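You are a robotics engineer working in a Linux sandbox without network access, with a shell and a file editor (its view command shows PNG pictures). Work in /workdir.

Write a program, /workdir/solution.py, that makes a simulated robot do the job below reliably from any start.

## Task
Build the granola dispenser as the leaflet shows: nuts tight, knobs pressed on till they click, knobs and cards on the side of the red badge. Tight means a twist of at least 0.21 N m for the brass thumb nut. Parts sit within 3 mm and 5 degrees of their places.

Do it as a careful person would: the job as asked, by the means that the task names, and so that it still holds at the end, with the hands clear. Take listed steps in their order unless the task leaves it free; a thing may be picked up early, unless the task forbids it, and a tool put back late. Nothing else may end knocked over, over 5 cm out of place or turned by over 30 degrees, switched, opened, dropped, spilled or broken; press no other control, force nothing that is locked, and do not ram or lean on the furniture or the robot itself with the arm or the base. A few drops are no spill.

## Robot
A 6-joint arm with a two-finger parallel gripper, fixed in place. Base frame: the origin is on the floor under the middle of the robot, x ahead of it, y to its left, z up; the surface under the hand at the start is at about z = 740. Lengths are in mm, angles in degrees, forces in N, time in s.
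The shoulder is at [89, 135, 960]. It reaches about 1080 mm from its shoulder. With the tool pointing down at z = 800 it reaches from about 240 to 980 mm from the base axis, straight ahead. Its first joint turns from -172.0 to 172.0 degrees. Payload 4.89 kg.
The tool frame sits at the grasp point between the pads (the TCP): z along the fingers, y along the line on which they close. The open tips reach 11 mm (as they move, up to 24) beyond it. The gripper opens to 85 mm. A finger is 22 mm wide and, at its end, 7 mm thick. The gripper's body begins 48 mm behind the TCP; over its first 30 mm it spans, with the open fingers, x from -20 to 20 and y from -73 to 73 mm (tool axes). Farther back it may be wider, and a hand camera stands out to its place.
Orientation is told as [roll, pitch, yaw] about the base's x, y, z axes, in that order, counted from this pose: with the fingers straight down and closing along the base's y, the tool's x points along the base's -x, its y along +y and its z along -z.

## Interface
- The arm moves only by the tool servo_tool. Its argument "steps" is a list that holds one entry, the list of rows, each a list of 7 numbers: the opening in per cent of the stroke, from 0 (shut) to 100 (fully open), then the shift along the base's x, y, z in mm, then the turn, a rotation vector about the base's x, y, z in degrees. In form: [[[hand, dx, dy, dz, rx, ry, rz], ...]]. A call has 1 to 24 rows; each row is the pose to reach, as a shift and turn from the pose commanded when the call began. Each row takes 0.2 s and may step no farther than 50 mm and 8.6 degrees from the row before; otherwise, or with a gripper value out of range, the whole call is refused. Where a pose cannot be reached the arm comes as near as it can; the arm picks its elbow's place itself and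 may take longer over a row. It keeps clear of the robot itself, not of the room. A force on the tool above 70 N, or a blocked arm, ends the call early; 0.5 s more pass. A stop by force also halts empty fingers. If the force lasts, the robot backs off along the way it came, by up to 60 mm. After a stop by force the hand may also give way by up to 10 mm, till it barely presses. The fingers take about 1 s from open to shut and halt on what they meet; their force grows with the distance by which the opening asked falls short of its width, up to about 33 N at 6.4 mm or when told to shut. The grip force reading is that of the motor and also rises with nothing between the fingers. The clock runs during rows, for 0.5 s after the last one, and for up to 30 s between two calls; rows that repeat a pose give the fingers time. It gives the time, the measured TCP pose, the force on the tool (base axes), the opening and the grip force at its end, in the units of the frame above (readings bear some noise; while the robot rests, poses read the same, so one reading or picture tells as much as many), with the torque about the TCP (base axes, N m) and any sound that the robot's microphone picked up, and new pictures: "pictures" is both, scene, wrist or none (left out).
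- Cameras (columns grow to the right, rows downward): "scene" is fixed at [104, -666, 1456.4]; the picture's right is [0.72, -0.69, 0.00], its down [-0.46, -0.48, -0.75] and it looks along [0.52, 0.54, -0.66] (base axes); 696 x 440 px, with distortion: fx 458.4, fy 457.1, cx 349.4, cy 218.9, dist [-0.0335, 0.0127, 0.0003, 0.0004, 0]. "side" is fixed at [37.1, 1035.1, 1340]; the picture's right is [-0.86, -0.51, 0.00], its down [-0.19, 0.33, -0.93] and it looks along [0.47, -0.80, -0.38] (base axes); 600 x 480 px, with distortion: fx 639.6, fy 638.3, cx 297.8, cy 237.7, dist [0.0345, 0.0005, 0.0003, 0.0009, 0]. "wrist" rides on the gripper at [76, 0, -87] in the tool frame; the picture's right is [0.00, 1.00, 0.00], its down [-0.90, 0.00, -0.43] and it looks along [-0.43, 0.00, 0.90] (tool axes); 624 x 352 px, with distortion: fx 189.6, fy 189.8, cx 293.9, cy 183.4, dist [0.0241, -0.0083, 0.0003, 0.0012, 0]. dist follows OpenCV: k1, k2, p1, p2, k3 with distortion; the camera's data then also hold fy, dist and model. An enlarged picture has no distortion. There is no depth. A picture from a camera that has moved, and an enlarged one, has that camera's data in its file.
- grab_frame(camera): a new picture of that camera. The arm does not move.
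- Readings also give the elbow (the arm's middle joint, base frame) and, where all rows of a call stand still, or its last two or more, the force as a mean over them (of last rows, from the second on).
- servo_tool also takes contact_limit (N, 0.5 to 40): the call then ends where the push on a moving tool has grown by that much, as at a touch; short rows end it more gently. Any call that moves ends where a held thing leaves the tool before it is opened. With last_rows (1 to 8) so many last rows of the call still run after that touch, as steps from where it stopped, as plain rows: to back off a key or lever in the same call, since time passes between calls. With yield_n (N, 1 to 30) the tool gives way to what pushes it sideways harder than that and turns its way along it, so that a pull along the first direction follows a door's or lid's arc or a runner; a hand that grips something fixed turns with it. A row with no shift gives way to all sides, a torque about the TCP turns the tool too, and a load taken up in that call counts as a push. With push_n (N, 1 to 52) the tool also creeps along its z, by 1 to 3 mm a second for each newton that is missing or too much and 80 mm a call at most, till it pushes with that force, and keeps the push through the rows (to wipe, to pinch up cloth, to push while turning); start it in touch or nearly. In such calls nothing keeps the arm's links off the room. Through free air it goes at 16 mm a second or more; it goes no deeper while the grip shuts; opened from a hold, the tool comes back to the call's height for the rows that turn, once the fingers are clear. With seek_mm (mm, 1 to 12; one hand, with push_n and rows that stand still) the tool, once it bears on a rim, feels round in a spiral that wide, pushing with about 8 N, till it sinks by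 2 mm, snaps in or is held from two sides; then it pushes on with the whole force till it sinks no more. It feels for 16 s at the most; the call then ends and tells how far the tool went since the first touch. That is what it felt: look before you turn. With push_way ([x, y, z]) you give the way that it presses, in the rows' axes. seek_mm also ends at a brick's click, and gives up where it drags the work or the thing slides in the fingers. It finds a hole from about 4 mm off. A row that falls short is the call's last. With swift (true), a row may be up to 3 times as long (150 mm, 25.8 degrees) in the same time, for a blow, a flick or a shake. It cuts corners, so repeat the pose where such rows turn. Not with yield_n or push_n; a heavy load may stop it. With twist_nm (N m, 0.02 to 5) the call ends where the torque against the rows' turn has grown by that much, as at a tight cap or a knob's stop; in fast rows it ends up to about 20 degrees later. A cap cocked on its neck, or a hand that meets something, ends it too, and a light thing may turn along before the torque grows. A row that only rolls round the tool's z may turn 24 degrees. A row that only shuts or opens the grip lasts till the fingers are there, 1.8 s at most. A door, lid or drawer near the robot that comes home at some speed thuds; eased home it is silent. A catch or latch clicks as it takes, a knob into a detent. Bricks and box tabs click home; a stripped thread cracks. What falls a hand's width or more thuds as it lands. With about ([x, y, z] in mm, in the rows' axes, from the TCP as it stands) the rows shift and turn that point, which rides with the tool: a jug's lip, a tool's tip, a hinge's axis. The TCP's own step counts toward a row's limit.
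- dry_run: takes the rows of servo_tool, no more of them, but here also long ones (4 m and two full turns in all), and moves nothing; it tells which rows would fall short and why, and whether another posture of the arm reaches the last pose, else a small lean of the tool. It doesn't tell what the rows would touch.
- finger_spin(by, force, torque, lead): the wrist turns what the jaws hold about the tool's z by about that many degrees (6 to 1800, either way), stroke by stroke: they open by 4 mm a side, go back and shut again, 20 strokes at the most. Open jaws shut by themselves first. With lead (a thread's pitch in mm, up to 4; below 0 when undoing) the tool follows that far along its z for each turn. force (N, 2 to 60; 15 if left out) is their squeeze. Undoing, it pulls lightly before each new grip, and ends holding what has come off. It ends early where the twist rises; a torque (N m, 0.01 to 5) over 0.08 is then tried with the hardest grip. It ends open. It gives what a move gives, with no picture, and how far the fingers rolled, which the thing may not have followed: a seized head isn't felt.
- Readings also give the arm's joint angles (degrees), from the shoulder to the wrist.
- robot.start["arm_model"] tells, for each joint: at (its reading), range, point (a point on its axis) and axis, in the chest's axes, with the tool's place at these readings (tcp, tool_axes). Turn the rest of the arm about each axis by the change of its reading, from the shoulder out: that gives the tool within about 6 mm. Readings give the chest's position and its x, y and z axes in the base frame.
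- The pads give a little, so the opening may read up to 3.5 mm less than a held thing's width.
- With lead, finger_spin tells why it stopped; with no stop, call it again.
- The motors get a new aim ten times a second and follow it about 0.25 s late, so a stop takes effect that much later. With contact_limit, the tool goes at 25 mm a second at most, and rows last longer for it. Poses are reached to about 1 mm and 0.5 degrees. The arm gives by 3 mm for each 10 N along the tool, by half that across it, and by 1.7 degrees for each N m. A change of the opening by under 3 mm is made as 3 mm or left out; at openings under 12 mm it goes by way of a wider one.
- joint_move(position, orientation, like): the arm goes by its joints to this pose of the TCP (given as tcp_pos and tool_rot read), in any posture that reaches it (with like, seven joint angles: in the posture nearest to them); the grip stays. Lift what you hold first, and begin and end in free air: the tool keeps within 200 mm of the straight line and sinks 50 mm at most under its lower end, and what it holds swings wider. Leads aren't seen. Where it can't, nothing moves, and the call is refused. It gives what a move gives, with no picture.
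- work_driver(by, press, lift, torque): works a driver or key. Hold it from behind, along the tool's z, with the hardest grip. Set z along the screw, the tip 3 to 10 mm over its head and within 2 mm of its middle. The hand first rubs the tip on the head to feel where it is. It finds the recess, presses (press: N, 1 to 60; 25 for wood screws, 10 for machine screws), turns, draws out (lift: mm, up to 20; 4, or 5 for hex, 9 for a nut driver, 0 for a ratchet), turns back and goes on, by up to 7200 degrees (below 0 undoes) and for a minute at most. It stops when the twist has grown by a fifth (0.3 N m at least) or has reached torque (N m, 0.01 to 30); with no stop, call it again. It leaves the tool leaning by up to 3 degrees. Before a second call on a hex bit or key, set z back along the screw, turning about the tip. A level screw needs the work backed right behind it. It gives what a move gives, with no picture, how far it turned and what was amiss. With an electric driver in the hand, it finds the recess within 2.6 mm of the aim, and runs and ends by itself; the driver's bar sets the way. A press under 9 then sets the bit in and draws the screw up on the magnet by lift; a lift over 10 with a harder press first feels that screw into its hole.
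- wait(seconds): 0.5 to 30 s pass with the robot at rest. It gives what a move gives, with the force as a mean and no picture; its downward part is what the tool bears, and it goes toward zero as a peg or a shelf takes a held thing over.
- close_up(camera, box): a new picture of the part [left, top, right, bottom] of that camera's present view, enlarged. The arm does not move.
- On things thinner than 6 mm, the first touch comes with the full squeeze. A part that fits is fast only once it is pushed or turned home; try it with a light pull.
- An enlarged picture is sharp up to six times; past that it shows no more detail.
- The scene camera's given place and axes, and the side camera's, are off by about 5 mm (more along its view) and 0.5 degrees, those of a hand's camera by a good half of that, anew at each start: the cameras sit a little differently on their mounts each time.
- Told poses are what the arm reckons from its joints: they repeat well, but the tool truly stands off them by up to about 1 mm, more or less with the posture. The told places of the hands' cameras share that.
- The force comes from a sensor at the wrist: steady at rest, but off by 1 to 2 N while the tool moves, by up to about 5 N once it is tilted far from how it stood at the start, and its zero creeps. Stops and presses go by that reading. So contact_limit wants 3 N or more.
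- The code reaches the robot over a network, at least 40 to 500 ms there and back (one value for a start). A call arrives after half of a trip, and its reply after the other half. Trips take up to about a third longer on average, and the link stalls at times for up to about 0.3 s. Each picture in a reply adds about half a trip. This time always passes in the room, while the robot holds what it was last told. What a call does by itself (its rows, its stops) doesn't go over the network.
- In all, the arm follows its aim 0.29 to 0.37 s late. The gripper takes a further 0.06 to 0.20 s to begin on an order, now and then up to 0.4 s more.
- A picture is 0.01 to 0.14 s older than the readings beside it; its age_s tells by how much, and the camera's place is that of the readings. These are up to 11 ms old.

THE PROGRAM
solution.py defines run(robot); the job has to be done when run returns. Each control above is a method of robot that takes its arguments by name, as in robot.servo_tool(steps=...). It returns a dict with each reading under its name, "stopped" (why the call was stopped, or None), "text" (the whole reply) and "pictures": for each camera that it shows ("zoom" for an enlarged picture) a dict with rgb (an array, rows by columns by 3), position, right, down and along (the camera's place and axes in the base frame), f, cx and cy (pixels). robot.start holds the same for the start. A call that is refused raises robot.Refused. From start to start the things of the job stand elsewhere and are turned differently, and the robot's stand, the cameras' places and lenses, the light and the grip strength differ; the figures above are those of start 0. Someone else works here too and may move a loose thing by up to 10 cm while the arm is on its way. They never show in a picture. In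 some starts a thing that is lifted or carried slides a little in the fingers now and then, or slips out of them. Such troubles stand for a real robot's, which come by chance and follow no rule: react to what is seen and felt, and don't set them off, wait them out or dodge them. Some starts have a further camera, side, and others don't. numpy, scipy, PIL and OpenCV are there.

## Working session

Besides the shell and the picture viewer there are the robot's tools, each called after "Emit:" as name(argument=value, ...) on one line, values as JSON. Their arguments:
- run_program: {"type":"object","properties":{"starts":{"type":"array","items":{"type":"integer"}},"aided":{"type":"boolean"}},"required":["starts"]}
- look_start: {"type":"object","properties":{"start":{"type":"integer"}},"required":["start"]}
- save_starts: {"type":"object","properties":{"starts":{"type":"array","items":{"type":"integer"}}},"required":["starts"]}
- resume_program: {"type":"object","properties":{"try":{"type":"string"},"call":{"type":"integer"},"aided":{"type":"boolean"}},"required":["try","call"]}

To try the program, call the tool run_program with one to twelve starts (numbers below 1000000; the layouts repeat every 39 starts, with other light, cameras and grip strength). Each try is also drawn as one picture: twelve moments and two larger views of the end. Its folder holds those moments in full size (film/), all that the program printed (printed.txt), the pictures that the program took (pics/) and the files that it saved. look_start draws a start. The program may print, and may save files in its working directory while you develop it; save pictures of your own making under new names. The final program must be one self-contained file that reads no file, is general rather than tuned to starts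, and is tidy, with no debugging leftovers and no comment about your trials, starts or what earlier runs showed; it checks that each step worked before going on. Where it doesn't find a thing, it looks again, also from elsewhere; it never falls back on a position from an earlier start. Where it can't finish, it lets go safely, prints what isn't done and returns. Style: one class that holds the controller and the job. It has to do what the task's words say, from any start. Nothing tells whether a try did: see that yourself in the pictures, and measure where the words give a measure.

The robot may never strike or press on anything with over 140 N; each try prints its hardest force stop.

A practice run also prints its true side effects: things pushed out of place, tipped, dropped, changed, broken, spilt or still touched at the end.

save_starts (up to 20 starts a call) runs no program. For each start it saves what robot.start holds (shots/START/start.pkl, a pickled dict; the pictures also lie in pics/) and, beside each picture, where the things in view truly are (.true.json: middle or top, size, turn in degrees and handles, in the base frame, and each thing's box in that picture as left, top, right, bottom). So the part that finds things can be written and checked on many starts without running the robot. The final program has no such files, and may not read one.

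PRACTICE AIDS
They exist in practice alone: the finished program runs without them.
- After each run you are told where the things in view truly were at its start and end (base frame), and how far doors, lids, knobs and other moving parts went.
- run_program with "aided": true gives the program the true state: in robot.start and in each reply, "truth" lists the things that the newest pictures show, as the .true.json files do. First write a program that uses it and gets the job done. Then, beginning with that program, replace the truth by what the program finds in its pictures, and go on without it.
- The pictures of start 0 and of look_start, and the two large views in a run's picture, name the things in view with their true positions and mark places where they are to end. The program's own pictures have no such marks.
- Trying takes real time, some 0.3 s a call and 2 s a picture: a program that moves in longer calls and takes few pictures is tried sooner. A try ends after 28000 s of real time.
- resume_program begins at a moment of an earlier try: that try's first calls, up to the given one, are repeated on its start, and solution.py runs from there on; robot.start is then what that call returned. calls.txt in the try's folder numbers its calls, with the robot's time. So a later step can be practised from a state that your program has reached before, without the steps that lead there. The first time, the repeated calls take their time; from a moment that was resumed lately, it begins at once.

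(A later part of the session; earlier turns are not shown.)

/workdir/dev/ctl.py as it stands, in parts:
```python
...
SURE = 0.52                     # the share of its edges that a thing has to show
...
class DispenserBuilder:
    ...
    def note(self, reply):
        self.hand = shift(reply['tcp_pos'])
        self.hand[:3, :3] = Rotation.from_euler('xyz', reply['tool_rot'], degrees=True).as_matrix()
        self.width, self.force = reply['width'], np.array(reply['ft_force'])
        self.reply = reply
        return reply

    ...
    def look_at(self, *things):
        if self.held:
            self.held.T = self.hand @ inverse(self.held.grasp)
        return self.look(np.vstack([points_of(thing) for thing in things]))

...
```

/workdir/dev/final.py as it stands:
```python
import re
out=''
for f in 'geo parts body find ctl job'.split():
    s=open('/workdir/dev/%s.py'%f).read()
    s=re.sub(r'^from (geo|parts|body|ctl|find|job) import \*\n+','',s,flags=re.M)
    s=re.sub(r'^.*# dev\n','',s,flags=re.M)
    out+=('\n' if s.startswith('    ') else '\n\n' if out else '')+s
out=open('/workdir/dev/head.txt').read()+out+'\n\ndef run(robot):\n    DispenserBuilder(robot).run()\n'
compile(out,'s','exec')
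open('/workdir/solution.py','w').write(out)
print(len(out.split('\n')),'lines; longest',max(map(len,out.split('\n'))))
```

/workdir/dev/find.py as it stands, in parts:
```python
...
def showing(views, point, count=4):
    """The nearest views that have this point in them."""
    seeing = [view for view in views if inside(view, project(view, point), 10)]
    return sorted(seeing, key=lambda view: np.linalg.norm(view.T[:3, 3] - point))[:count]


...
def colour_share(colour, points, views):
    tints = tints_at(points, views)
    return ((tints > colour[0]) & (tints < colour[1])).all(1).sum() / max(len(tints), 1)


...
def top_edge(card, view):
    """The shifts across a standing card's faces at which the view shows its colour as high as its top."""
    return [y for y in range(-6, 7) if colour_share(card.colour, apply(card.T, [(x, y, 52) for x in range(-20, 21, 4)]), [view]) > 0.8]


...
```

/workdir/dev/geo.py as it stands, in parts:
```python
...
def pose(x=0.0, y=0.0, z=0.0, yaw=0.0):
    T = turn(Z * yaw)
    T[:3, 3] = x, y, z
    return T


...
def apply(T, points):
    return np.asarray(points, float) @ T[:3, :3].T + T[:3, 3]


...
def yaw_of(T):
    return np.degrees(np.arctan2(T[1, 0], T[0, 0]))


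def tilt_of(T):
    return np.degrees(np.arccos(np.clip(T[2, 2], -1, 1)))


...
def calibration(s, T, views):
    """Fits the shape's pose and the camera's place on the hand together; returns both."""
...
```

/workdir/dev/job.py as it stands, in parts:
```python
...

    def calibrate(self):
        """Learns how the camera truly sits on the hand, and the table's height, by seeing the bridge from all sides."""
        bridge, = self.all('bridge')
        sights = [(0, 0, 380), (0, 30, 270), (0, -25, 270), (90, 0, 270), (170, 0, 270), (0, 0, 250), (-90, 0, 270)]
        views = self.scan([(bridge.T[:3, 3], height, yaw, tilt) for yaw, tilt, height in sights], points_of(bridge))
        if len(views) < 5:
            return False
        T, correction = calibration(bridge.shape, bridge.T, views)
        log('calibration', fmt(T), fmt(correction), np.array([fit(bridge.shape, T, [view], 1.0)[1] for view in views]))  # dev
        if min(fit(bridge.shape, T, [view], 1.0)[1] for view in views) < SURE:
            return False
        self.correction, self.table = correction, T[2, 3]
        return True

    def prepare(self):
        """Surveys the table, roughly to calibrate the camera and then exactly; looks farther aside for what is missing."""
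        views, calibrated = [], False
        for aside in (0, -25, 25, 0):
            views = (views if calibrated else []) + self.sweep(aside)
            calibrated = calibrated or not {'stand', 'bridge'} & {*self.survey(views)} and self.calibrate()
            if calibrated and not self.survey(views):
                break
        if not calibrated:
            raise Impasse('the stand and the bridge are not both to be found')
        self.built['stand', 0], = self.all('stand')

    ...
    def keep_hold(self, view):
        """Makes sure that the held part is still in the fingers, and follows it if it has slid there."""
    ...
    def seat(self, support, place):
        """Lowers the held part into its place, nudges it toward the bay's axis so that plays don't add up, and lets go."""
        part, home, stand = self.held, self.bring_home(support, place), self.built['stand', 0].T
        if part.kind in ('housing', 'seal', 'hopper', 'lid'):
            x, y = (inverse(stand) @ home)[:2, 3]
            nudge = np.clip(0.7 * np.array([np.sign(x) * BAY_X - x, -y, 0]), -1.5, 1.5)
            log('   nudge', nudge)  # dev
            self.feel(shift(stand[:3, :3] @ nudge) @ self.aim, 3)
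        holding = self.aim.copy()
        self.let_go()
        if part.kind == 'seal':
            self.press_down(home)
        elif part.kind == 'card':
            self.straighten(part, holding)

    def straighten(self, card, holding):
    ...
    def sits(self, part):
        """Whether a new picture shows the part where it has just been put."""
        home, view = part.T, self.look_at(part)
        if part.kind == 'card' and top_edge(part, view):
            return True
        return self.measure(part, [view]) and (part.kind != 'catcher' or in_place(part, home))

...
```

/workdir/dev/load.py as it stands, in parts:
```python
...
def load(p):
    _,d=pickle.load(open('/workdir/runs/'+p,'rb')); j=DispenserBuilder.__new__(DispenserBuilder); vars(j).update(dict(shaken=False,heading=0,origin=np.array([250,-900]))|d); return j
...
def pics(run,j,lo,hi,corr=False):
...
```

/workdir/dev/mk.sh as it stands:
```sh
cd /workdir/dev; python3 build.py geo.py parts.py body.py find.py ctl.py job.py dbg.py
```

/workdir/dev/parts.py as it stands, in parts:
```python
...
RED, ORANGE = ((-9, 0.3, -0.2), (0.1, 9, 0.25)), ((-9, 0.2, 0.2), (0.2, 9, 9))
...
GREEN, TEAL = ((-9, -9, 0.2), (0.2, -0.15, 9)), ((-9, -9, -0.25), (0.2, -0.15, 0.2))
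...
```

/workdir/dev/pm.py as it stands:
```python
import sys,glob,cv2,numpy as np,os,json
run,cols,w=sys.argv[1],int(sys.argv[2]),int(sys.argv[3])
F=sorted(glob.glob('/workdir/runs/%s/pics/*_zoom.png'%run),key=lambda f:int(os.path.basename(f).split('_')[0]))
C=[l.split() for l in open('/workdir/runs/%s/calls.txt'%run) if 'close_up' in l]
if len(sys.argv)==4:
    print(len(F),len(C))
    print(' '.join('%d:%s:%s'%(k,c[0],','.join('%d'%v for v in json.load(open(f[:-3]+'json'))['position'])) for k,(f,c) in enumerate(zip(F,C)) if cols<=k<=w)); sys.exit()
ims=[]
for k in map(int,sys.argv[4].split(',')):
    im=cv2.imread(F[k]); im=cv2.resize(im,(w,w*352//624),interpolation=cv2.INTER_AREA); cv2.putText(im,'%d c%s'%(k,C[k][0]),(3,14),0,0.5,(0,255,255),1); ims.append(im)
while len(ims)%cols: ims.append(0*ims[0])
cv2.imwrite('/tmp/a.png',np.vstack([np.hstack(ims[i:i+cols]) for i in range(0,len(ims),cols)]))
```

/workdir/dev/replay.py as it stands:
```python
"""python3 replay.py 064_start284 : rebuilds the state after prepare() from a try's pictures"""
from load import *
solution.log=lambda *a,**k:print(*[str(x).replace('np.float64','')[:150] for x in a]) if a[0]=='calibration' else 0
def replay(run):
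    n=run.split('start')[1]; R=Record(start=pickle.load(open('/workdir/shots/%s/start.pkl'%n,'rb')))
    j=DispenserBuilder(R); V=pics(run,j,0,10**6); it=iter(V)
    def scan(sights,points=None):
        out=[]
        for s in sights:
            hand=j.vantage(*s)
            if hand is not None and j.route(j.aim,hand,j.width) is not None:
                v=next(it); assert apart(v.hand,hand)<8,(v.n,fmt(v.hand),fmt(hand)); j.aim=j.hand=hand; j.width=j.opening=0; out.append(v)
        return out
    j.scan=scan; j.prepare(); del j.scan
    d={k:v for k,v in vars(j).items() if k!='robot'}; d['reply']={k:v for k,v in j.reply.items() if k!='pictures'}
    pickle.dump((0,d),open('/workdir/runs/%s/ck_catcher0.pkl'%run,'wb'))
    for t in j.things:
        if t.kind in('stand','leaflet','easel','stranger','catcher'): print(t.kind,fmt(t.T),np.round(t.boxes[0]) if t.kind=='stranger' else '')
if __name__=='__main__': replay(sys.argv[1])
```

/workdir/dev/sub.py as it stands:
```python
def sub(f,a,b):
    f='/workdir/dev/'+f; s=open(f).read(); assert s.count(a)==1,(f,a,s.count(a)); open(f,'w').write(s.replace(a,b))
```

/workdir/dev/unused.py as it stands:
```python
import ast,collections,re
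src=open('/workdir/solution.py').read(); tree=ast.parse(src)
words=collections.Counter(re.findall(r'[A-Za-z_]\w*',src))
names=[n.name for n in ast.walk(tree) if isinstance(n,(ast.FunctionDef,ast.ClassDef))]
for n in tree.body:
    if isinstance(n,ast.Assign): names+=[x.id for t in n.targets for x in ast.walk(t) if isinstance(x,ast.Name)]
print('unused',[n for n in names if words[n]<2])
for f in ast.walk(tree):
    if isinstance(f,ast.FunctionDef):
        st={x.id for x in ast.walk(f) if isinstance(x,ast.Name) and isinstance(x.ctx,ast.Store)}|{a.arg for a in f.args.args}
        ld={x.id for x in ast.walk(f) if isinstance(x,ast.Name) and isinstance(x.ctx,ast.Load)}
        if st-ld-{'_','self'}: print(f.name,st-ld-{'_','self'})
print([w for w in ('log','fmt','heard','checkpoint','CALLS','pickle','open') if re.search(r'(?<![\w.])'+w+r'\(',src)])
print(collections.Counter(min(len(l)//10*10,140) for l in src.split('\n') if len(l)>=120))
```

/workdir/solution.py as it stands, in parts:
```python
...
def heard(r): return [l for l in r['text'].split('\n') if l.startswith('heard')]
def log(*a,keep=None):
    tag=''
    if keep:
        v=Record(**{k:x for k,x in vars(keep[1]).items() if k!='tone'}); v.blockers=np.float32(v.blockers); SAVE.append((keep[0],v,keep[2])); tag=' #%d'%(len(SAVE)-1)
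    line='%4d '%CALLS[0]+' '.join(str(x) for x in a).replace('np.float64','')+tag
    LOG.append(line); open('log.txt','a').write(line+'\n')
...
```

```bash
cd /workdir/dev; cat ctl.py; cat load.py
```

```text
from find import *


TABLE = 740.0                   # the table's height until it has been measured
RANGE = 1200.0                  # the table is mapped so far from the robot
SKY = 110.0                     # all that is loose is lower than this
SURE = 0.52                     # the share of its edges that a thing has to show
FAINT = 0.38                    # the same for a pale or clear thing
FAINTEST = 0.31                 # the same for a fallen thing
EMPTY = 1.0                     # shut fingers with nothing between them read less than this
PROBES = np.array([0 * X] + [pose(yaw=yaw)[:3, 0] for yaw in range(0, 360, 60)])
SIDESTEPS = np.array([(*pose(yaw=yaw)[:3, 0] * size, 0, 0, 0) for size in (15, 35, 70, 110) for yaw in range(0, 360, 45)])
SLIT_PROBES = [Y * y for y in (0, 0.8, -0.8, 1.6, -1.6, 2.4, -2.4)]
# Turns and the twists to stop at: all are above the 0.21 N m needed, the later ones within reach of a weak grip.
TIGHTENING = (240, 0.3), (1000, 0.3), (1000, 0.3), (300, 0.28), (300, 0.26), (500, 0.25), (1000, 0.24), (1000, 0.24)
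ATTEMPTS = 12
SIDES = {-1: 'left ', 0: '', 1: 'right '}
LEANS = (0, 15, -15, 25, -25, 35, -35)
STEEP_LEANS = (45, -45, 55, -55)    # less exact, and so only for a part that has been brought nearer already


class Trouble(Exception):
    """A step did not work out."""


class Impasse(Exception):
    """The job can't go on."""


class DispenserBuilder:
    """Drives the arm and builds the granola dispenser."""

    def __init__(self, robot):
        self.robot = robot
        self.arm = arm_of(robot.start['arm_model'], np.array(robot.start['chest position']))
        self.note(robot.start)
        self.aim = self.hand.copy()
        self.opening = self.width
        self.lens = view_of(robot.start['pictures']['wrist'])
        self.mount = inverse(self.hand) @ self.lens.told
        self.correction = np.eye(4)
        self.table = TABLE
        scene = view_of(robot.start['pictures']['scene'])
        self.heading = np.degrees(np.arctan2(*landing(scene, scene.T[None, :3, 2], TABLE)[0, ::-1]))
        self.things = [thing_of('stranger', pose(z=TABLE, yaw=self.heading), boxes=[(600, 1200, 0, 290, 860, 0)])]
        self.held = self.origin = self.top = self.plan = None
        self.built, self.blocked, self.shaken = {}, [], False

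    # ------------------------------------------------------------ moving

    def note(self, reply):
        self.hand = shift(reply['tcp_pos'])
        self.hand[:3, :3] = Rotation.from_euler('xyz', reply['tool_rot'], degrees=True).as_matrix()
        self.width, self.force = reply['width'], np.array(reply['ft_force'])
        self.reply = reply
        return reply

    def servo(self, poses, **options):
        """Sends the hand through these poses; returns why it stopped early, or None."""
        while poses:
            rows = []
            for T in poses[:24]:
                rotvec = rotvec_of(T @ inverse(self.aim))
                if np.linalg.norm(rotvec) > 165:
                    break
                rows.append([self.opening / 0.85, *(T[:3, 3] - self.aim[:3, 3]), *rotvec])
            rows = np.round(rows, 3)
            rows[:, 0] = np.clip(rows[:, 0], 0, 100)
            reply = self.note(self.robot.servo_tool(steps=[rows.tolist()], pictures='none', **options))
            if reply['stopped']:
                log('   stop', 'touch' if 'as was asked' in reply['stopped'] else reply['stopped'], self.force, *heard(reply))  # dev
                self.aim = self.hand.copy()
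                if 'left the tool' in reply['stopped']:
                    if not self.held:       # the tips have only come away from something that they pressed on
                        poses = poses[np.argmin([abs(T - self.hand).sum(0) @ (99, 99, 99, 1) for T in poses[:len(rows)]]):]
                        continue
                    self.note(self.robot.wait(seconds=0.5))
                    self.keep_hold(self.look_at(self.held))
                return reply['stopped']
            if heard(reply): log('   heard', heard(reply))  # dev
            self.aim, poses = poses[len(rows) - 1], poses[len(rows):]
        return None

    def ends(self, goal):
        a, b = coordinates(self.aim), coordinates(goal)
        b[5] = a[5] + wrap(b[5] - a[5])
        return a, b

    def glide(self, poses):
        """A move through free air; the aim learns from where the hand comes to rest."""
        stopped = self.servo(poses + poses[-1:])
        if stopped:
            raise Trouble('the arm was stopped: ' + stopped)
        a, b = self.ends(self.hand)
        self.aim = pose_at(a + (b - a) * (1 if abs(b - a).max() > 2.5 else 0.25))

    def line(self, goal, step=30.0):
        self.glide([pose_at(c) for c in eased(*self.ends(drawn_in(self.arm, goal)), step)])

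    def feel(self, goal, limit=4.0):
        """Creeps toward goal; tells whether something stopped the hand on the way."""
        for _ in range(3):
            a, b = self.ends(goal)
            count = int(np.clip(max(np.linalg.norm(b[:3] - a[:3]), np.linalg.norm(b[3:] - a[3:])) / 2, 1, 24))
            stopped = self.servo([pose_at(c) for c in np.linspace(a, b, count + 1)[1:]], contact_limit=limit)
            if stopped and "row's line" in stopped:
                way = b[:3] - a[:3]
                self.aim = pose_at(a + (b - a) * ((self.hand[:3, 3] - a[:3]) @ way) / max(way @ way, 1))
            if stopped or np.linalg.norm((self.hand - goal)[:3, 3]) < 5 + 0.3 * limit:
                return bool(stopped)
            log('   fell short', fmt(inverse(goal) @ self.hand), self.reply['text'][-400:])  # dev
            self.aim = self.hand.copy()
        return True

    def set_opening(self, width):
        self.opening = width
        if self.servo([self.aim]):
            self.servo([self.aim] * 5)

    # ------------------------------------------------------------ finding clear ways

    def others(self, *but):
        """The things whose places are known, but for these."""
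        return [t for t in self.things if not t.doubtful and not any(t is other for other in but)]

    def obstacles(self, *but):
        return boxes_of(self.others(self.held, *but))

    def room(self, hand, width, boxes, load=None, floor=0.0):
        """Least gaps of the pads, the hand with its load and the arm to the boxes and the table; None if out of reach."""
        arm = posture(self.arm, hand)
        if arm is None:
            return None
        balls = np.vstack([moved_balls(hand, hand_balls(width))] + ([] if load is None else [moved_balls(hand, load)]) + [arm.balls])
        gap = np.minimum(gaps(balls, boxes), balls[:, 2] - balls[:, 3] - self.table - floor)
        return gap[:24].min(), gap[24:-len(arm.balls)].min(), gap[-len(arm.balls):].min()

    def route(self, start, goal, width, load=None, sidesteps=SIDESTEPS):
        """Corners of a clear way from start to goal: up, across above all that is loose, and down, with steps aside if need be."""
        boxes = self.obstacles()
        a, b = coordinates(start), coordinates(goal)
        ends = [self.room(T, width, boxes, load) for T in (start, goal)]
        if ends[1] is None:
            return None
        need = [min(end) - 1 if end else -np.inf for end in ends]
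        arms = [posture(self.arm, T) for T in (start, goal)]
        expected = wrap(b[5] - a[5]) if arms[0] is None else (arms[1].joints - arms[0].joints) @ (1, 0, 0, 0, 0, -1)
        b[5] = a[5] + expected + wrap(b[5] - a[5] - expected)

        def clear(p, q, least, floor=0.0):
            count = 2 + int(np.linalg.norm(q[:3] - p[:3]) / 15 + (np.linalg.norm(q[3:5] - p[3:5]) + abs(q[5] - p[5])) / 8)
            rooms = (self.room(pose_at(c), width, boxes, load, floor) for c in np.linspace(q, p, count)[:-1])
            return least == -np.inf or all(room is not None and min(room) >= least for room in rooms)

        def raised(c, height):
            top = drawn_in(self.arm, shift(Z * max(height - c[2], 0)) @ pose_at(c), 250)
            return np.r_[top[:3, 3], c[3:]]

        for least in (20, 8):
            for height in np.arange(min(a[2], b[2]), self.table + 560, 20):
                over_a, over_b = raised(a, height), raised(b, height)
                middle = raised((over_a + over_b) / 2, height)
                for way in ([over_a, over_b], [over_a, middle, over_b]):
                    if all(clear(p, q, least, SKY - 10) and clear(p, p, least, SKY - 10) for p, q in zip(way, way[1:])) \
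                            and clear(a, over_a, min(need[0], 4)) and clear(over_b, b, min(need[1], 4)):
                        return [a] + way + [b]
        outs = ([end] + [aside for aside in end + sidesteps if clear(end, aside, min(gap, 4))
                         and clear(aside, raised(aside, self.table + 400), 4)][:2] for end, gap in zip((a, b), need))
        for out_a, out_b in list(itertools.product(*outs))[1:]:
            rest = self.route(pose_at(out_a), pose_at(out_b), width, load, sidesteps[:0])
            if rest:
                return [rest[0] + a - out_a] + rest + [rest[-1] + b - out_b]
        return None

    def travel(self, goal, opening=None):
        """Takes the hand, and what it holds, to goal by a clear way."""
        width = self.width if opening is None else max(opening, self.width)
        load = self.held and moved_balls(inverse(self.held.grasp), part_balls(self.held.kind))
        goal = drawn_in(self.arm, goal)
        corners = self.route(self.aim, goal, width, load)
        if corners is None:
            raise Trouble('no clear way for the arm')
        legs = [[pose_at(c) for c in eased(p, q, 30 if self.held else 42)] for p, q in zip(corners, corners[1:]) if abs(q - p).max() > 1e-6]
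        if opening is not None and opening != self.opening:
            if self.aim[2, 3] < self.table + 280 and len(legs) > 1:
                self.glide(legs.pop(0))
            self.opening = opening
        self.glide(sum(legs, []) or [goal])

    # ------------------------------------------------------------ looking

    def look(self, points=None):
        """A picture from the hand's camera, enlarged to these points or to the part that the fingers leave free."""
        size = np.array(self.lens.size)
        if points is None:
            middle, half = np.array([self.lens.c[0], size[1] / 4 + 10]), size / 4
        else:
            self.lens.T = self.hand @ self.mount @ self.correction
            pixels = np.clip(project(self.lens, points), 0, size)
            half = size / 2 * np.clip(((np.ptp(pixels, axis=0) + 16) / size).max(), 1 / 6, 1)
            middle = np.clip((pixels.min(0) + pixels.max(0)) / 2, half, size - half)
        box = [int(v) for v in np.r_[middle - half, middle + half]]
        view = view_of(self.robot.close_up(camera='wrist', box=box)['pictures']['zoom'])
        view.hand, view.fingers = view.T @ inverse(self.mount), hand_faces(self.width)
        view.hand[:3, 3] = self.hand[:3, 3]
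        view.told = view.hand @ self.mount
        view.T = view.told @ self.correction
        view.blockers = apply(view.hand, view.fingers)
        if self.held:
            self.held.T = view.hand @ inverse(self.held.grasp)
        return view

    def look_at(self, *things):
        if self.held:
            self.held.T = self.hand @ inverse(self.held.grasp)
        return self.look(np.vstack([points_of(thing) for thing in things]))

    def screen(self, view, thing):
        """Tells the view what may hide this thing."""
        near = [t for t in self.others(thing) if t.shape and apart(t.T, thing.T) < 170 and (t.kind, thing.kind) != ('stand', 'stud')]
        view.blockers = np.concatenate([apply(view.hand, view.fingers)] + [apply(t.T, t.shape.faces) for t in near])
        return view

    def measure(self, thing, views, reach=3.0, free=None, least=SURE):
        """Corrects the place of a thing from these views; tells whether they show it there."""
        views, fallen = [self.screen(view, thing) for view in views], tilt_of(thing.T) > UPRIGHT and not thing.built
        turns = fallen or KINDS[thing.kind].period and not (thing.kind == 'wheel' and thing.built)
        T, score = (fit_lying if fallen else fit)(thing.shape, thing.T, views, reach, free or (FLAT if turns else (0, 1)))
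        log('   measure', thing.kind, 'moved', fmt(inverse(thing.T) @ T), round(score, 2), keep=views and (thing.shape, views[-1], T))  # dev
        seen = score >= (FAINTEST if fallen else FAINT if thing.kind == 'hopper' else least)
        if seen:
            thing.T = T
        return seen

    def vantage(self, point, height, yaw=0.0, tilt=0.0):
        """A pose from which the camera sees the point from that height, as nearly from above as the arm allows."""
        inward = np.cross(unit((point - self.arm.root) * (1, 1, 0)), Z)
        boxes = self.obstacles()
        for rise, slant in itertools.product((0, 60, 130), range(0, 50, 4)):
            hand = (shift(point) @ turn(inward * slant) @ pose(yaw=yaw) @ turn(Y * tilt)
                    @ pose(z=(height + rise) / np.cos(np.radians(slant))) @ turn(Y * 5) @ shift(-self.mount[:3, 3]))
            room = self.room(hand, self.width, boxes, floor=SKY - 10)
            if room and min(room) > 20 and posture(self.arm, hand).joints[2] > 25:
                return hand
        return None

    def scan(self, sights, points=None):
        """Pictures from all of these vantages (point, height, yaw, tilt) that the arm can get to."""
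        views = []
        for sight in sights:
            hand = self.vantage(*sight)
            if hand is not None and self.route(self.aim, hand, self.width) is not None:
                self.travel(hand, 0)
                views.append(self.look(points))
        return views
import sys,time; sys.path.insert(0,'/workdir')
import solution
from solution import *
def load(p):
    _,d=pickle.load(open('/workdir/runs/'+p,'rb')); j=DispenserBuilder.__new__(DispenserBuilder); vars(j).update(dict(shaken=False,heading=0,origin=np.array([250,-900]))|d); return j
import json,glob,re
def pics(run,j,lo,hi,corr=False):
    out=[]
    for f in sorted(glob.glob('/workdir/runs/%s/pics/*_zoom.json'%run),key=lambda f:int(os.path.basename(f).split('_')[0])):
        n=int(os.path.basename(f).split('_')[0])
        if lo<=n<=hi:
            p=json.load(open(f)); p['rgb']=cv2.imread(f[:-4]+'png')[...,::-1].copy()
            v=view_of(p); v.hand,v.fingers=v.T@inverse(j.mount),hand_faces(0); v.told=v.hand@j.mount; v.T=v.told@(j.correction if corr else np.eye(4)); v.blockers=apply(v.hand,v.fingers); v.n=n; out.append(v)
    return out
```

```bash
cd /workdir/dev; grep -n -A22 "^def top_edge" find.py; grep -n -A8 "^def showing" *.py | grep -v final_; grep -n -A16 "^def discount" find.py; cat ../runs/068_start287/printed.txt | cut -c1-150; ls ../runs | tail -8; python3 pm.py 068_start287 0 100000 | tail -22 | cut -c1-150
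```

```text
240:def top_edge(card, view):
241-    """The shifts across a standing card's faces at which the view shows its colour as high as its top."""
242-    return [y for y in range(-6, 7) if colour_share(card.colour, apply(card.T, [(x, y, 52) for x in range(-20, 21, 4)]), [view]) > 0.8]
243-
244-
245-def print_amount(T, views):
246-    """How much print the views show where a card in this pose has its headline."""
247-    x, z = np.meshgrid(np.arange(-21, 21, 0.6), np.arange(34, 47, 0.6))
248-    patches = [sample(view.tone, project(view, apply(T, np.dstack([x, 0 * x + 1.4 * np.sign((view.T - T)[:3, 3] @ T[:3, 1]), z]))))
249-               for view in views]
250-    return sum(abs(patch - cv2.blur(patch, (7, 7))).mean() for patch in patches)
251-
252-
253-def right_way_up(name, T, views, floor):
254-    """Of the poses that have the same outline as T, the true or the most upright one; exact if it stands on the floor."""
255-    if name == 'card':          # on its edge it can only have slid back into a slot
256-        T = max((T @ turn(Y * a, Z * 26) for a in FOUR), key=lambda T: T[2, 2] if abs(T[2, 1]) < 0.2 else
257-                print_amount(T, views) - print_amount(T @ turn(Y * 180, Z * 26), views))
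258-    if name == 'wheel':
259-        T = max((T @ turn(Y * a, Z * AXLE_HEIGHT) for a in range(360)), key=lambda T: T[2, 2])
260-    if name == 'bridge':
261-        T = max((T @ turn(X * a, Z * 5) for a in TWO), key=lambda T: T[2, 2])
262-    if tilt_of(T) < 5 and abs(T[2, 3] - floor) < 2.5:
--
--
--
find.py:124:def showing(views, point, count=4):
find.py-125-    """The nearest views that have this point in them."""
find.py-126-    seeing = [view for view in views if inside(view, project(view, point), 10)]
find.py-127-    return sorted(seeing, key=lambda view: np.linalg.norm(view.T[:3, 3] - point))[:count]
find.py-128-
find.py-129-
find.py-130-def tints_at(points, views):
find.py-131-    """The colours that the views show at these points, against the light parts of each picture."""
find.py-132-    found = [np.zeros((0, 3))]
201:def discount(view, known, leaflets):
202-    """Tells the view what the known things hide, and which of its edges are theirs or belong to the leaflet's drawings."""
203-    view.blockers = np.concatenate([apply(view.hand, view.fingers)] + [apply(t.T, t.shape.faces) for t in known])
204-    view.taken = np.zeros(view.size[::-1], np.uint8)
205-    for leaflet in leaflets:
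206-        view.taken[on_leaflet(view, leaflet.T)] = 1
207-    for thing in known:
208-        ends = project(view, visible_pieces(placed(thing.shape, thing.T), view.T[:3, 3], view.blockers))
209-        width = 3 * view.f[0] / np.linalg.norm(view.T[:3, 3] - thing.T[:3, 3])
210-        cv2.polylines(view.taken, list(np.int32(np.rint(ends))), False, 1, int(2 + width))
211-    return view
212-
213-
214-def colour_on(thing, T, views):
215-    """The share of the thing's colour on what the views show of it in this pose."""
216-    skin, faces = apply(T, skin_of(thing.shape)), apply(T, thing.shape.faces)
217-    return np.mean([colour_share(thing.colour, skin[~hidden(skin, view.T[:3, 3], np.concatenate([faces, view.blockers]))], [view])
While fitting the catcher: the stand is not where it was.
While fitting the catcher: the stand is not where it was.
While fitting the housing: the housing does not go in.
While fitting the wheel: the wheel does not go in.
While fitting the hopper: the hopper does not go in.
While fitting the lid: the lid does not go in.
The dispenser is built.
068_start291
068_start292
068_start293
068_start294
068_start295
068_start296
068_start323
070_start287
275 275
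0:3:301,620,1189 1:5:320,320,1189 2:7:339,21,1189 3:9:357,-278,1189 4:11:376,-577,1190 5:13:527,-417,1190 6:15:508,-118,1190 7:17:489,180,1190 8:19:47
```

```bash
cd /workdir/dev; cat > /tmp/ed.py <<'E'
from sub import sub
sub('job.py','''    def calibrate(self):''','''    def calibrate(self, sweep):''')
sub('job.py','''calibration(bridge.shape, bridge.T, views)''','''calibration(bridge.shape, bridge.T, views + showing(sweep, bridge.T[:3, 3]))''')
sub('job.py','''for view in views) < SURE:
            return False
        self.correction''','''for view in views) < EXACT:
            return False
        self.correction''')
sub('job.py','''and self.calibrate()''','''and self.calibrate(views)''')
sub('ctl.py','''FAINT = 0.38 ''','''EXACT = 0.68                    # the same for the thing that the camera is calibrated on
FAINT = 0.38 ''')
E
PYTHONPATH=. python3 /tmp/ed.py; sh mk.sh; (timeout 500 python3 replay.py 068_start287 | head -1 &  timeout 500 python3 replay.py 068_start294 | head -1; wait); python3 pm.py 068_start287 0 100000 | tr ' ' '\n' | tail -18 | tr '\n' ' '; cat ../runs/070_start287/printed.txt | grep -v "^ " | cut -c1-200 | head -8
```

```text
calibration [670.55  42.84 740.59] r[-0.03 -0.09 95.56] [-4.1   3.03 -5.  ] r[-0.18 -0.13 -0.3 ] [0.88 0.87 0.87 0.84 0.9  0.86]
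calibration [ 545.3  -333.07  740.25] r[ 0.15  0.1  41.84] [1.48 2.58 0.95] r[-0.14 -0.26 -0.12] [0.87 0.86 0.85 0.88 0.87 0.84 0.87]
257:1169:790,103,1165 258:1171:790,105,1165 259:1173:780,103,1165 260:1175:578,333,976 261:1178:577,331,888 262:1182:577,332,864 263:1187:726,64,1169 264:1190:731,64,1143 265:1197:726,63,1202 266:1199:789,0,1165 267:1201:790,0,1165 268:1203:790,0,1165 269:1205:805,-323,976 270:1208:810,-322,888 271:1212:810,-323,864 272:1217:724,36,1169 273:1220:728,37,1143 274:1230:722,37,1202 
```

```bash
cd /workdir/dev; python3 pm.py 068_start287 3 480 262,263,264,265,272,274
```

```text
(no output)
```

View /tmp/a.png

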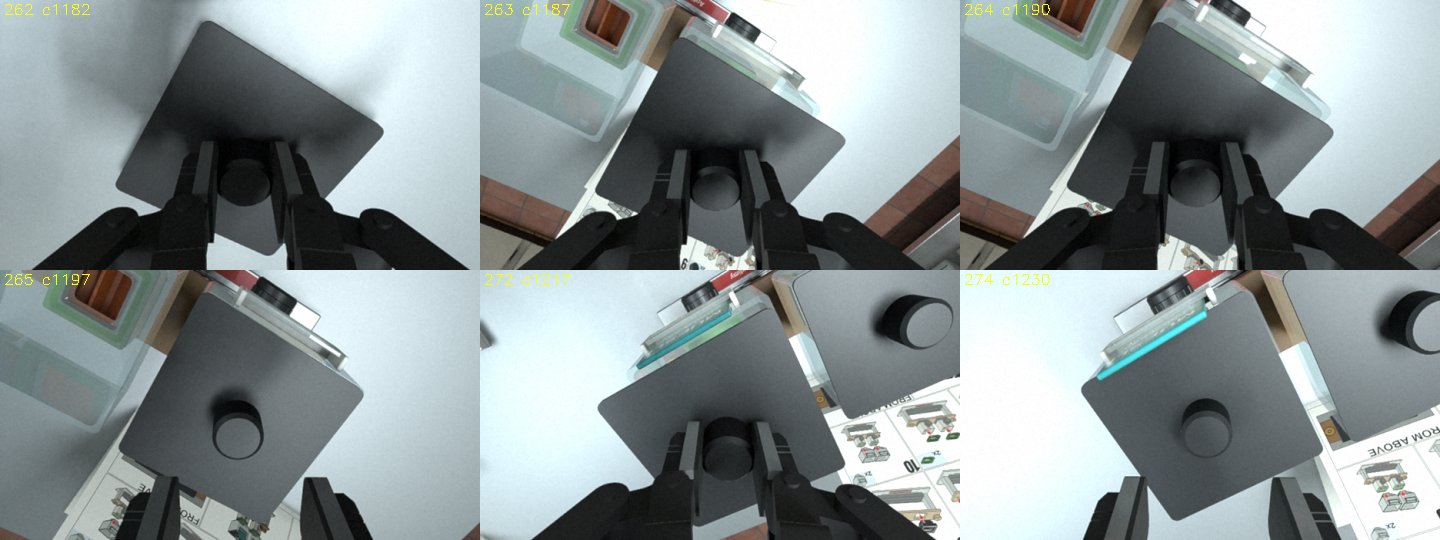

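```bash
cd /workdir/dev; python3 pm.py 068_start287 0 100000 | tr ' ' '\n' | sed -n 228,260p | tr '\n' ' '; grep -n -A16 "^STEPS" parts.py
```

```text
225:938:738,180,1192 226:941:738,180,1165 227:959:736,180,1202 228:960:736,180,1202 229:962:793,2,1165 230:964:794,1,1164 231:966:793,1,1165 232:968:638,-283,981 233:971:641,-283,916 234:975:641,-283,890 235:979:740,79,1191 236:982:739,79,1165 237:1008:739,79,1191 238:1011:739,79,1165 239:1034:742,79,1202 240:1035:742,79,1202 241:1037:791,104,1165 242:1039:791,105,1165 243:1041:781,103,1165 244:1043:693,391,976 245:1046:695,392,888 246:1050:696,392,863 247:1055:718,79,1169 248:1058:720,84,1148 249:1088:717,85,1173 250:1091:721,85,1147 251:1122:717,84,1173 252:1125:719,86,1146 253:1154:714,85,1152 254:1157:574,356,912 255:1165:574,118,1059 256:1167:571,-43,1058 257:1169:790,103,1165 194:STEPS = [('catcher', 0, 'stand', pose(z=11)), ('bridge', 0, 'stand', pose(z=POST_TOP))] + [
195-    (name, side, on, pose(side * x) @ place) for name, on, x, place in (
196-        ('nut', 'stud', 0, pose(z=STUD_TOP - 2.4)),
197-        ('chute', 'bridge', BAY_X, pose(z=-12.4)),
198-        ('housing', 'chute', 0, pose(z=28.9)),
199-        ('wheel', 'housing', 0, pose(z=32.6 - AXLE_HEIGHT)),
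200-        ('knob', 'wheel', 0, pose(0, KNOB_DEPTH - SPINDLE_END, AXLE_HEIGHT) @ turn(X * 90)),
201-        ('seal', 'housing', 0, pose(z=54.7)),
202-        ('hopper', 'seal', 0, pose(z=1.8)),
203-        ('card', 'hopper', 0, pose(0, -48.3, 76)),
204-        ('lid', 'hopper', 0, pose(z=97))) for side in (-1, 1)]
```

```bash
cd /workdir/dev; python3 pm.py 068_start287 3 480 236,238,240,243,248,250,252,253,259
```

```text
(no output)
```

View /tmp/a.png

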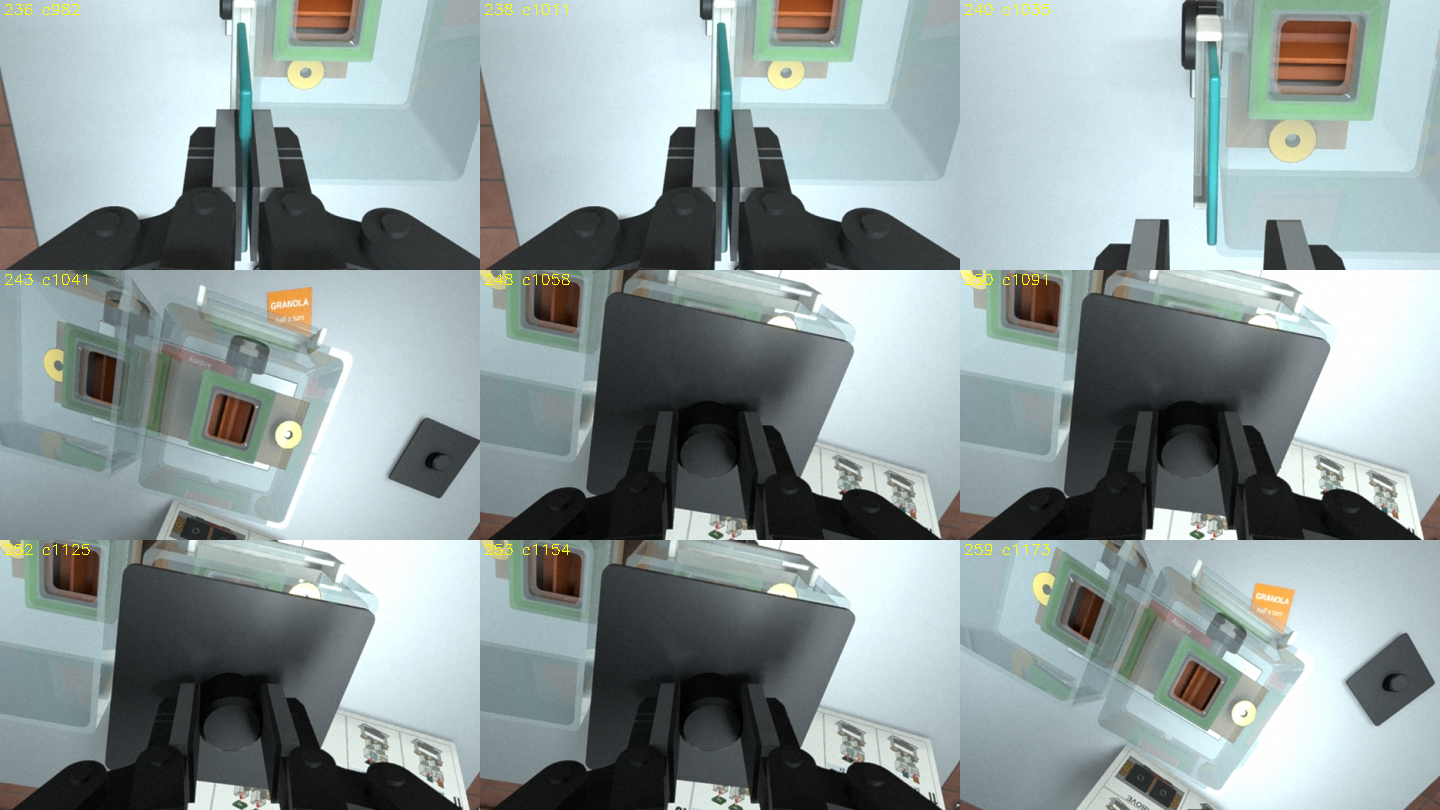

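```bash
cd /workdir/dev; python3 pm.py 068_start287 3 480 226,227,228; sed -n 942,961p ../runs/068_start287/calls.txt | cut -c1-130 | tail -12
```

```text
950 2007.6 s servo_tool
951 2008.9 s servo_tool
952 2010.8 s servo_tool
953 2011.7 s servo_tool
954 2013.2 s servo_tool
955 2016.3 s servo_tool
956 2017.4 s servo_tool
957 2020.5 s servo_tool
958 2022.2 s servo_tool
959 2022.3 s close_up
960 2022.4 s close_up
961 2025.8 s servo_tool
```

View /tmp/a.png

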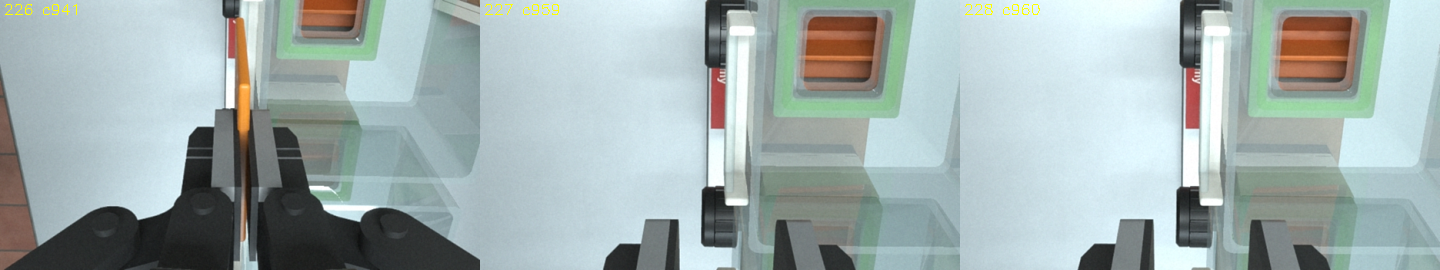

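```bash
cd /workdir/dev; grep -n "'card'" parts.py body.py | cut -c1-200; grep -n -A14 "^def tints_at" find.py; grep -n -A12 "^def colour_share" find.py
cat > t59.py <<'E'
from load import *
j=load('068_start287/ck_catcher0.pkl')
for d in sorted(glob.glob('/workdir/runs/06[48]_*')):
    run=d[14:]; fs=sorted(glob.glob(d+'/pics/*_zoom.json'),key=lambda f:int(os.path.basename(f).split('_')[0]))
    P=[(int(os.path.basename(f).split('_')[0]),np.array(json.load(open(f))['position'])) for f in fs]; out=[]
    for (m,a),(n,b) in zip(P,P[1:]):
        if 33<b[2]-a[2]<41 and np.linalg.norm((a-b)[:2])<6 and b[2]>1150:
            v,=pics(run,j,n,n); r=[]
            for col in (ORANGE,TEAL):
                T=pose(*v.hand[:2,3],1040-52,yaw_of(v.hand))
                r.append(max(colour_share(col,apply(T,[(x,y,52) for x in range(-20,21,4)]),[v]) for y in range(-9,10)))
            out.append('%d:%.1f/%.1f'%(n,*r))
    print(run,*out)
E
python3 t59.py
```

```text
parts.py:147:    'card': kind(card_shape(), [(26.5, 1.5, 0, 52)], 360, grip(3, 34, 20, TWO), 29,
parts.py:203:        ('card', 'hopper', 0, pose(0, -48.3, 76)),
body.py:216:    period = 180 if part.kind == 'card' and part.slot is None else KINDS[part.kind].period or 30
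body.py:241:    turned = abs(wrap(yaw_of(off), 180 if part.kind == 'card' else period)) if period else 0
130:def tints_at(points, views):
131-    """The colours that the views show at these points, against the light parts of each picture."""
132-    found = [np.zeros((0, 3))]
133-    for view in views if len(points) else ():
134-        pixels = project(view, points)
135-        all_over = tint_of(view.rgb[::12, ::12].reshape(-1, 3))
136-        table = np.median(all_over[all_over[:, 0] >= np.percentile(all_over[:, 0], 70)], axis=0)
137-        found.append((tint_of(sample(view.rgb, pixels)) - table)[inside(view, pixels)])
138-    return np.vstack(found)
139-
140-
141-def colour_share(colour, points, views):
142-    tints = tints_at(points, views)
143-    return ((tints > colour[0]) & (tints < colour[1])).all(1).sum() / max(len(tints), 1)
144-
141:def colour_share(colour, points, views):
142-    tints = tints_at(points, views)
143-    return ((tints > colour[0]) & (tints < colour[1])).all(1).sum() / max(len(tints), 1)
144-
145-
146-def pocket_merit(T, views):
147-    """How much the front of a hopper in this pose looks like its pocket, which is beige."""
148-    points = [(x, y, 76) for x in range(-28, 29, 8) for y in (-52, -50, -48)] + [(x, -50, z) for x in (-29.5, 29.5) for z in (82, 90, 97)]
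149-    warmth = tints_at(apply(T, points), views)[:, 1:].sum(1)
150-    return np.clip(warmth, -0.05, 0.15).sum() / max(len(warmth), 20) + 0.1 * fit(pocket_shape(), T, views, 1.0, (1,))[1]
151-
152-
153-def facing(name, T, views):
064_start274 617:1.0/0.0 647:0.0/1.0
064_start275 670:1.0/0.0 700:0.0/1.0
064_start276 657:1.0/0.0 687:0.0/1.0
064_start277
064_start278 573:1.0/0.0 603:0.0/1.0
064_start279
064_start280 849:0.0/1.0
064_start281 920:0.9/0.0 960:0.0/1.0
064_start282 699:1.0/0.0 735:0.0/1.0
064_start283 688:1.0/0.0 718:0.0/1.0
064_start284
064_start285 570:1.0/0.0 606:0.0/1.0
068_start286 569:1.0/0.0 599:0.0/1.0
068_start287 1016:0.0/0.0 1092:0.0/1.0
068_start288 799:1.0/0.0
068_start289 592:1.0/0.0 622:0.0/1.0
068_start290 596:1.0/0.0 625:0.0/1.0
068_start291 639:1.0/0.0 669:0.0/1.0
068_start292 644:1.0/0.0 674:0.0/1.0
068_start293 615:1.0/0.0 657:0.0/1.0
068_start294
068_start295 606:1.0/0.0 636:0.0/1.0
068_start296
068_start323 676:1.0/0.0 706:0.0/0.9
```

```bash
cd /workdir/dev; cat > t59.py <<'E'
from load import *
j=load('068_start287/ck_catcher0.pkl'); ims=[]
for d in ['/workdir/runs/068_start296','/workdir/runs/068_start288']:
    run=d[14:]; fs=sorted(glob.glob(d+'/pics/*_zoom.json'),key=lambda f:int(os.path.basename(f).split('_')[0]))
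    P=[(int(os.path.basename(f).split('_')[0]),np.array(json.load(open(f))['position'])) for f in fs]; out=[]
    for (m,a),(n,b) in zip(P,P[1:]):
        if np.linalg.norm((a-b))<1 and b[2]>1100 and n-m<4:
            v,=pics(run,j,n,n); print(run,n,tilt_of(v.hand)); ims.append(cv2.resize(v.rgb[...,::-1],(360,203)))
cv2.imwrite('/tmp/a.png',np.hstack(ims[:4]))
E
python3 t59.py
```

```text
068_start296 797 0.3134956086103122
068_start296 826 14.8675797388635
068_start288 800 0.5197739439235906
068_start288 907 5.058328448920096
068_start288 939 10.274240408435645
```

View /tmp/a.png

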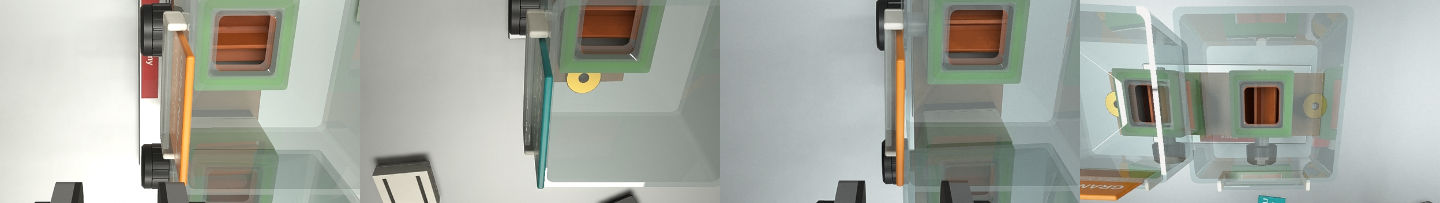

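```bash
cd /workdir/dev; cat > /tmp/ed.py <<'E'
from sub import sub
sub('job.py','''        if part.kind == 'card' and top_edge(part, view):
            return True
''','''        if part.kind == 'card':
            return bool(top_edge(part, view))
''')
sub('find.py','''range(-20, 21, 4)]), [view]) > 0.8]''','''range(-20, 21, 4)]), [view]) > 0.7]''')
sub('ctl.py','''                if 'left the tool' in reply['stopped']:
                    if not self.held:       # the tips have only come away from something that they pressed on
                        poses = poses[np.argmin([abs(T - self.hand).sum(0) @ (99, 99, 99, 1) for T in poses[:len(rows)]]):]
                        continue
                    self.note(self.robot.wait(seconds=0.5))
                    self.keep_hold(self.look_at(self.held))
                return reply['stopped']
            if heard(reply): log('   heard', heard(reply))  # dev
            self.aim, poses = poses[len(rows) - 1], poses[len(rows):]
''','''                if 'left the tool' not in reply['stopped']:
                    return reply['stopped']
                if self.held:
                    self.note(self.robot.wait(seconds=0.5))
                    self.keep_hold(self.look_at(self.held))
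                poses = poses[np.argmin([abs(T - self.hand).sum(0) @ (99, 99, 99, 1) for T in poses[:len(rows)]]):]
            else:
                if heard(reply): log('   heard', heard(reply))  # dev
                self.aim, poses = poses[len(rows) - 1], poses[len(rows):]
''')
E
PYTHONPATH=. python3 /tmp/ed.py; python3 final.py && python3 unused.py; cp ../solution.py final_071.py; md5sum ../solution.py; wc ../solution.py; ls RESUME EXP.py DROP 2>&1 | wc -l
```

```text
2032 lines; longest 148
unused ['__init__']
[]
Counter({120: 60, 130: 33, 140: 6})
3c4a5bff794667df9b3b162c434da2c1  ../solution.py
  2031  14499 109961 ../solution.py
3
```

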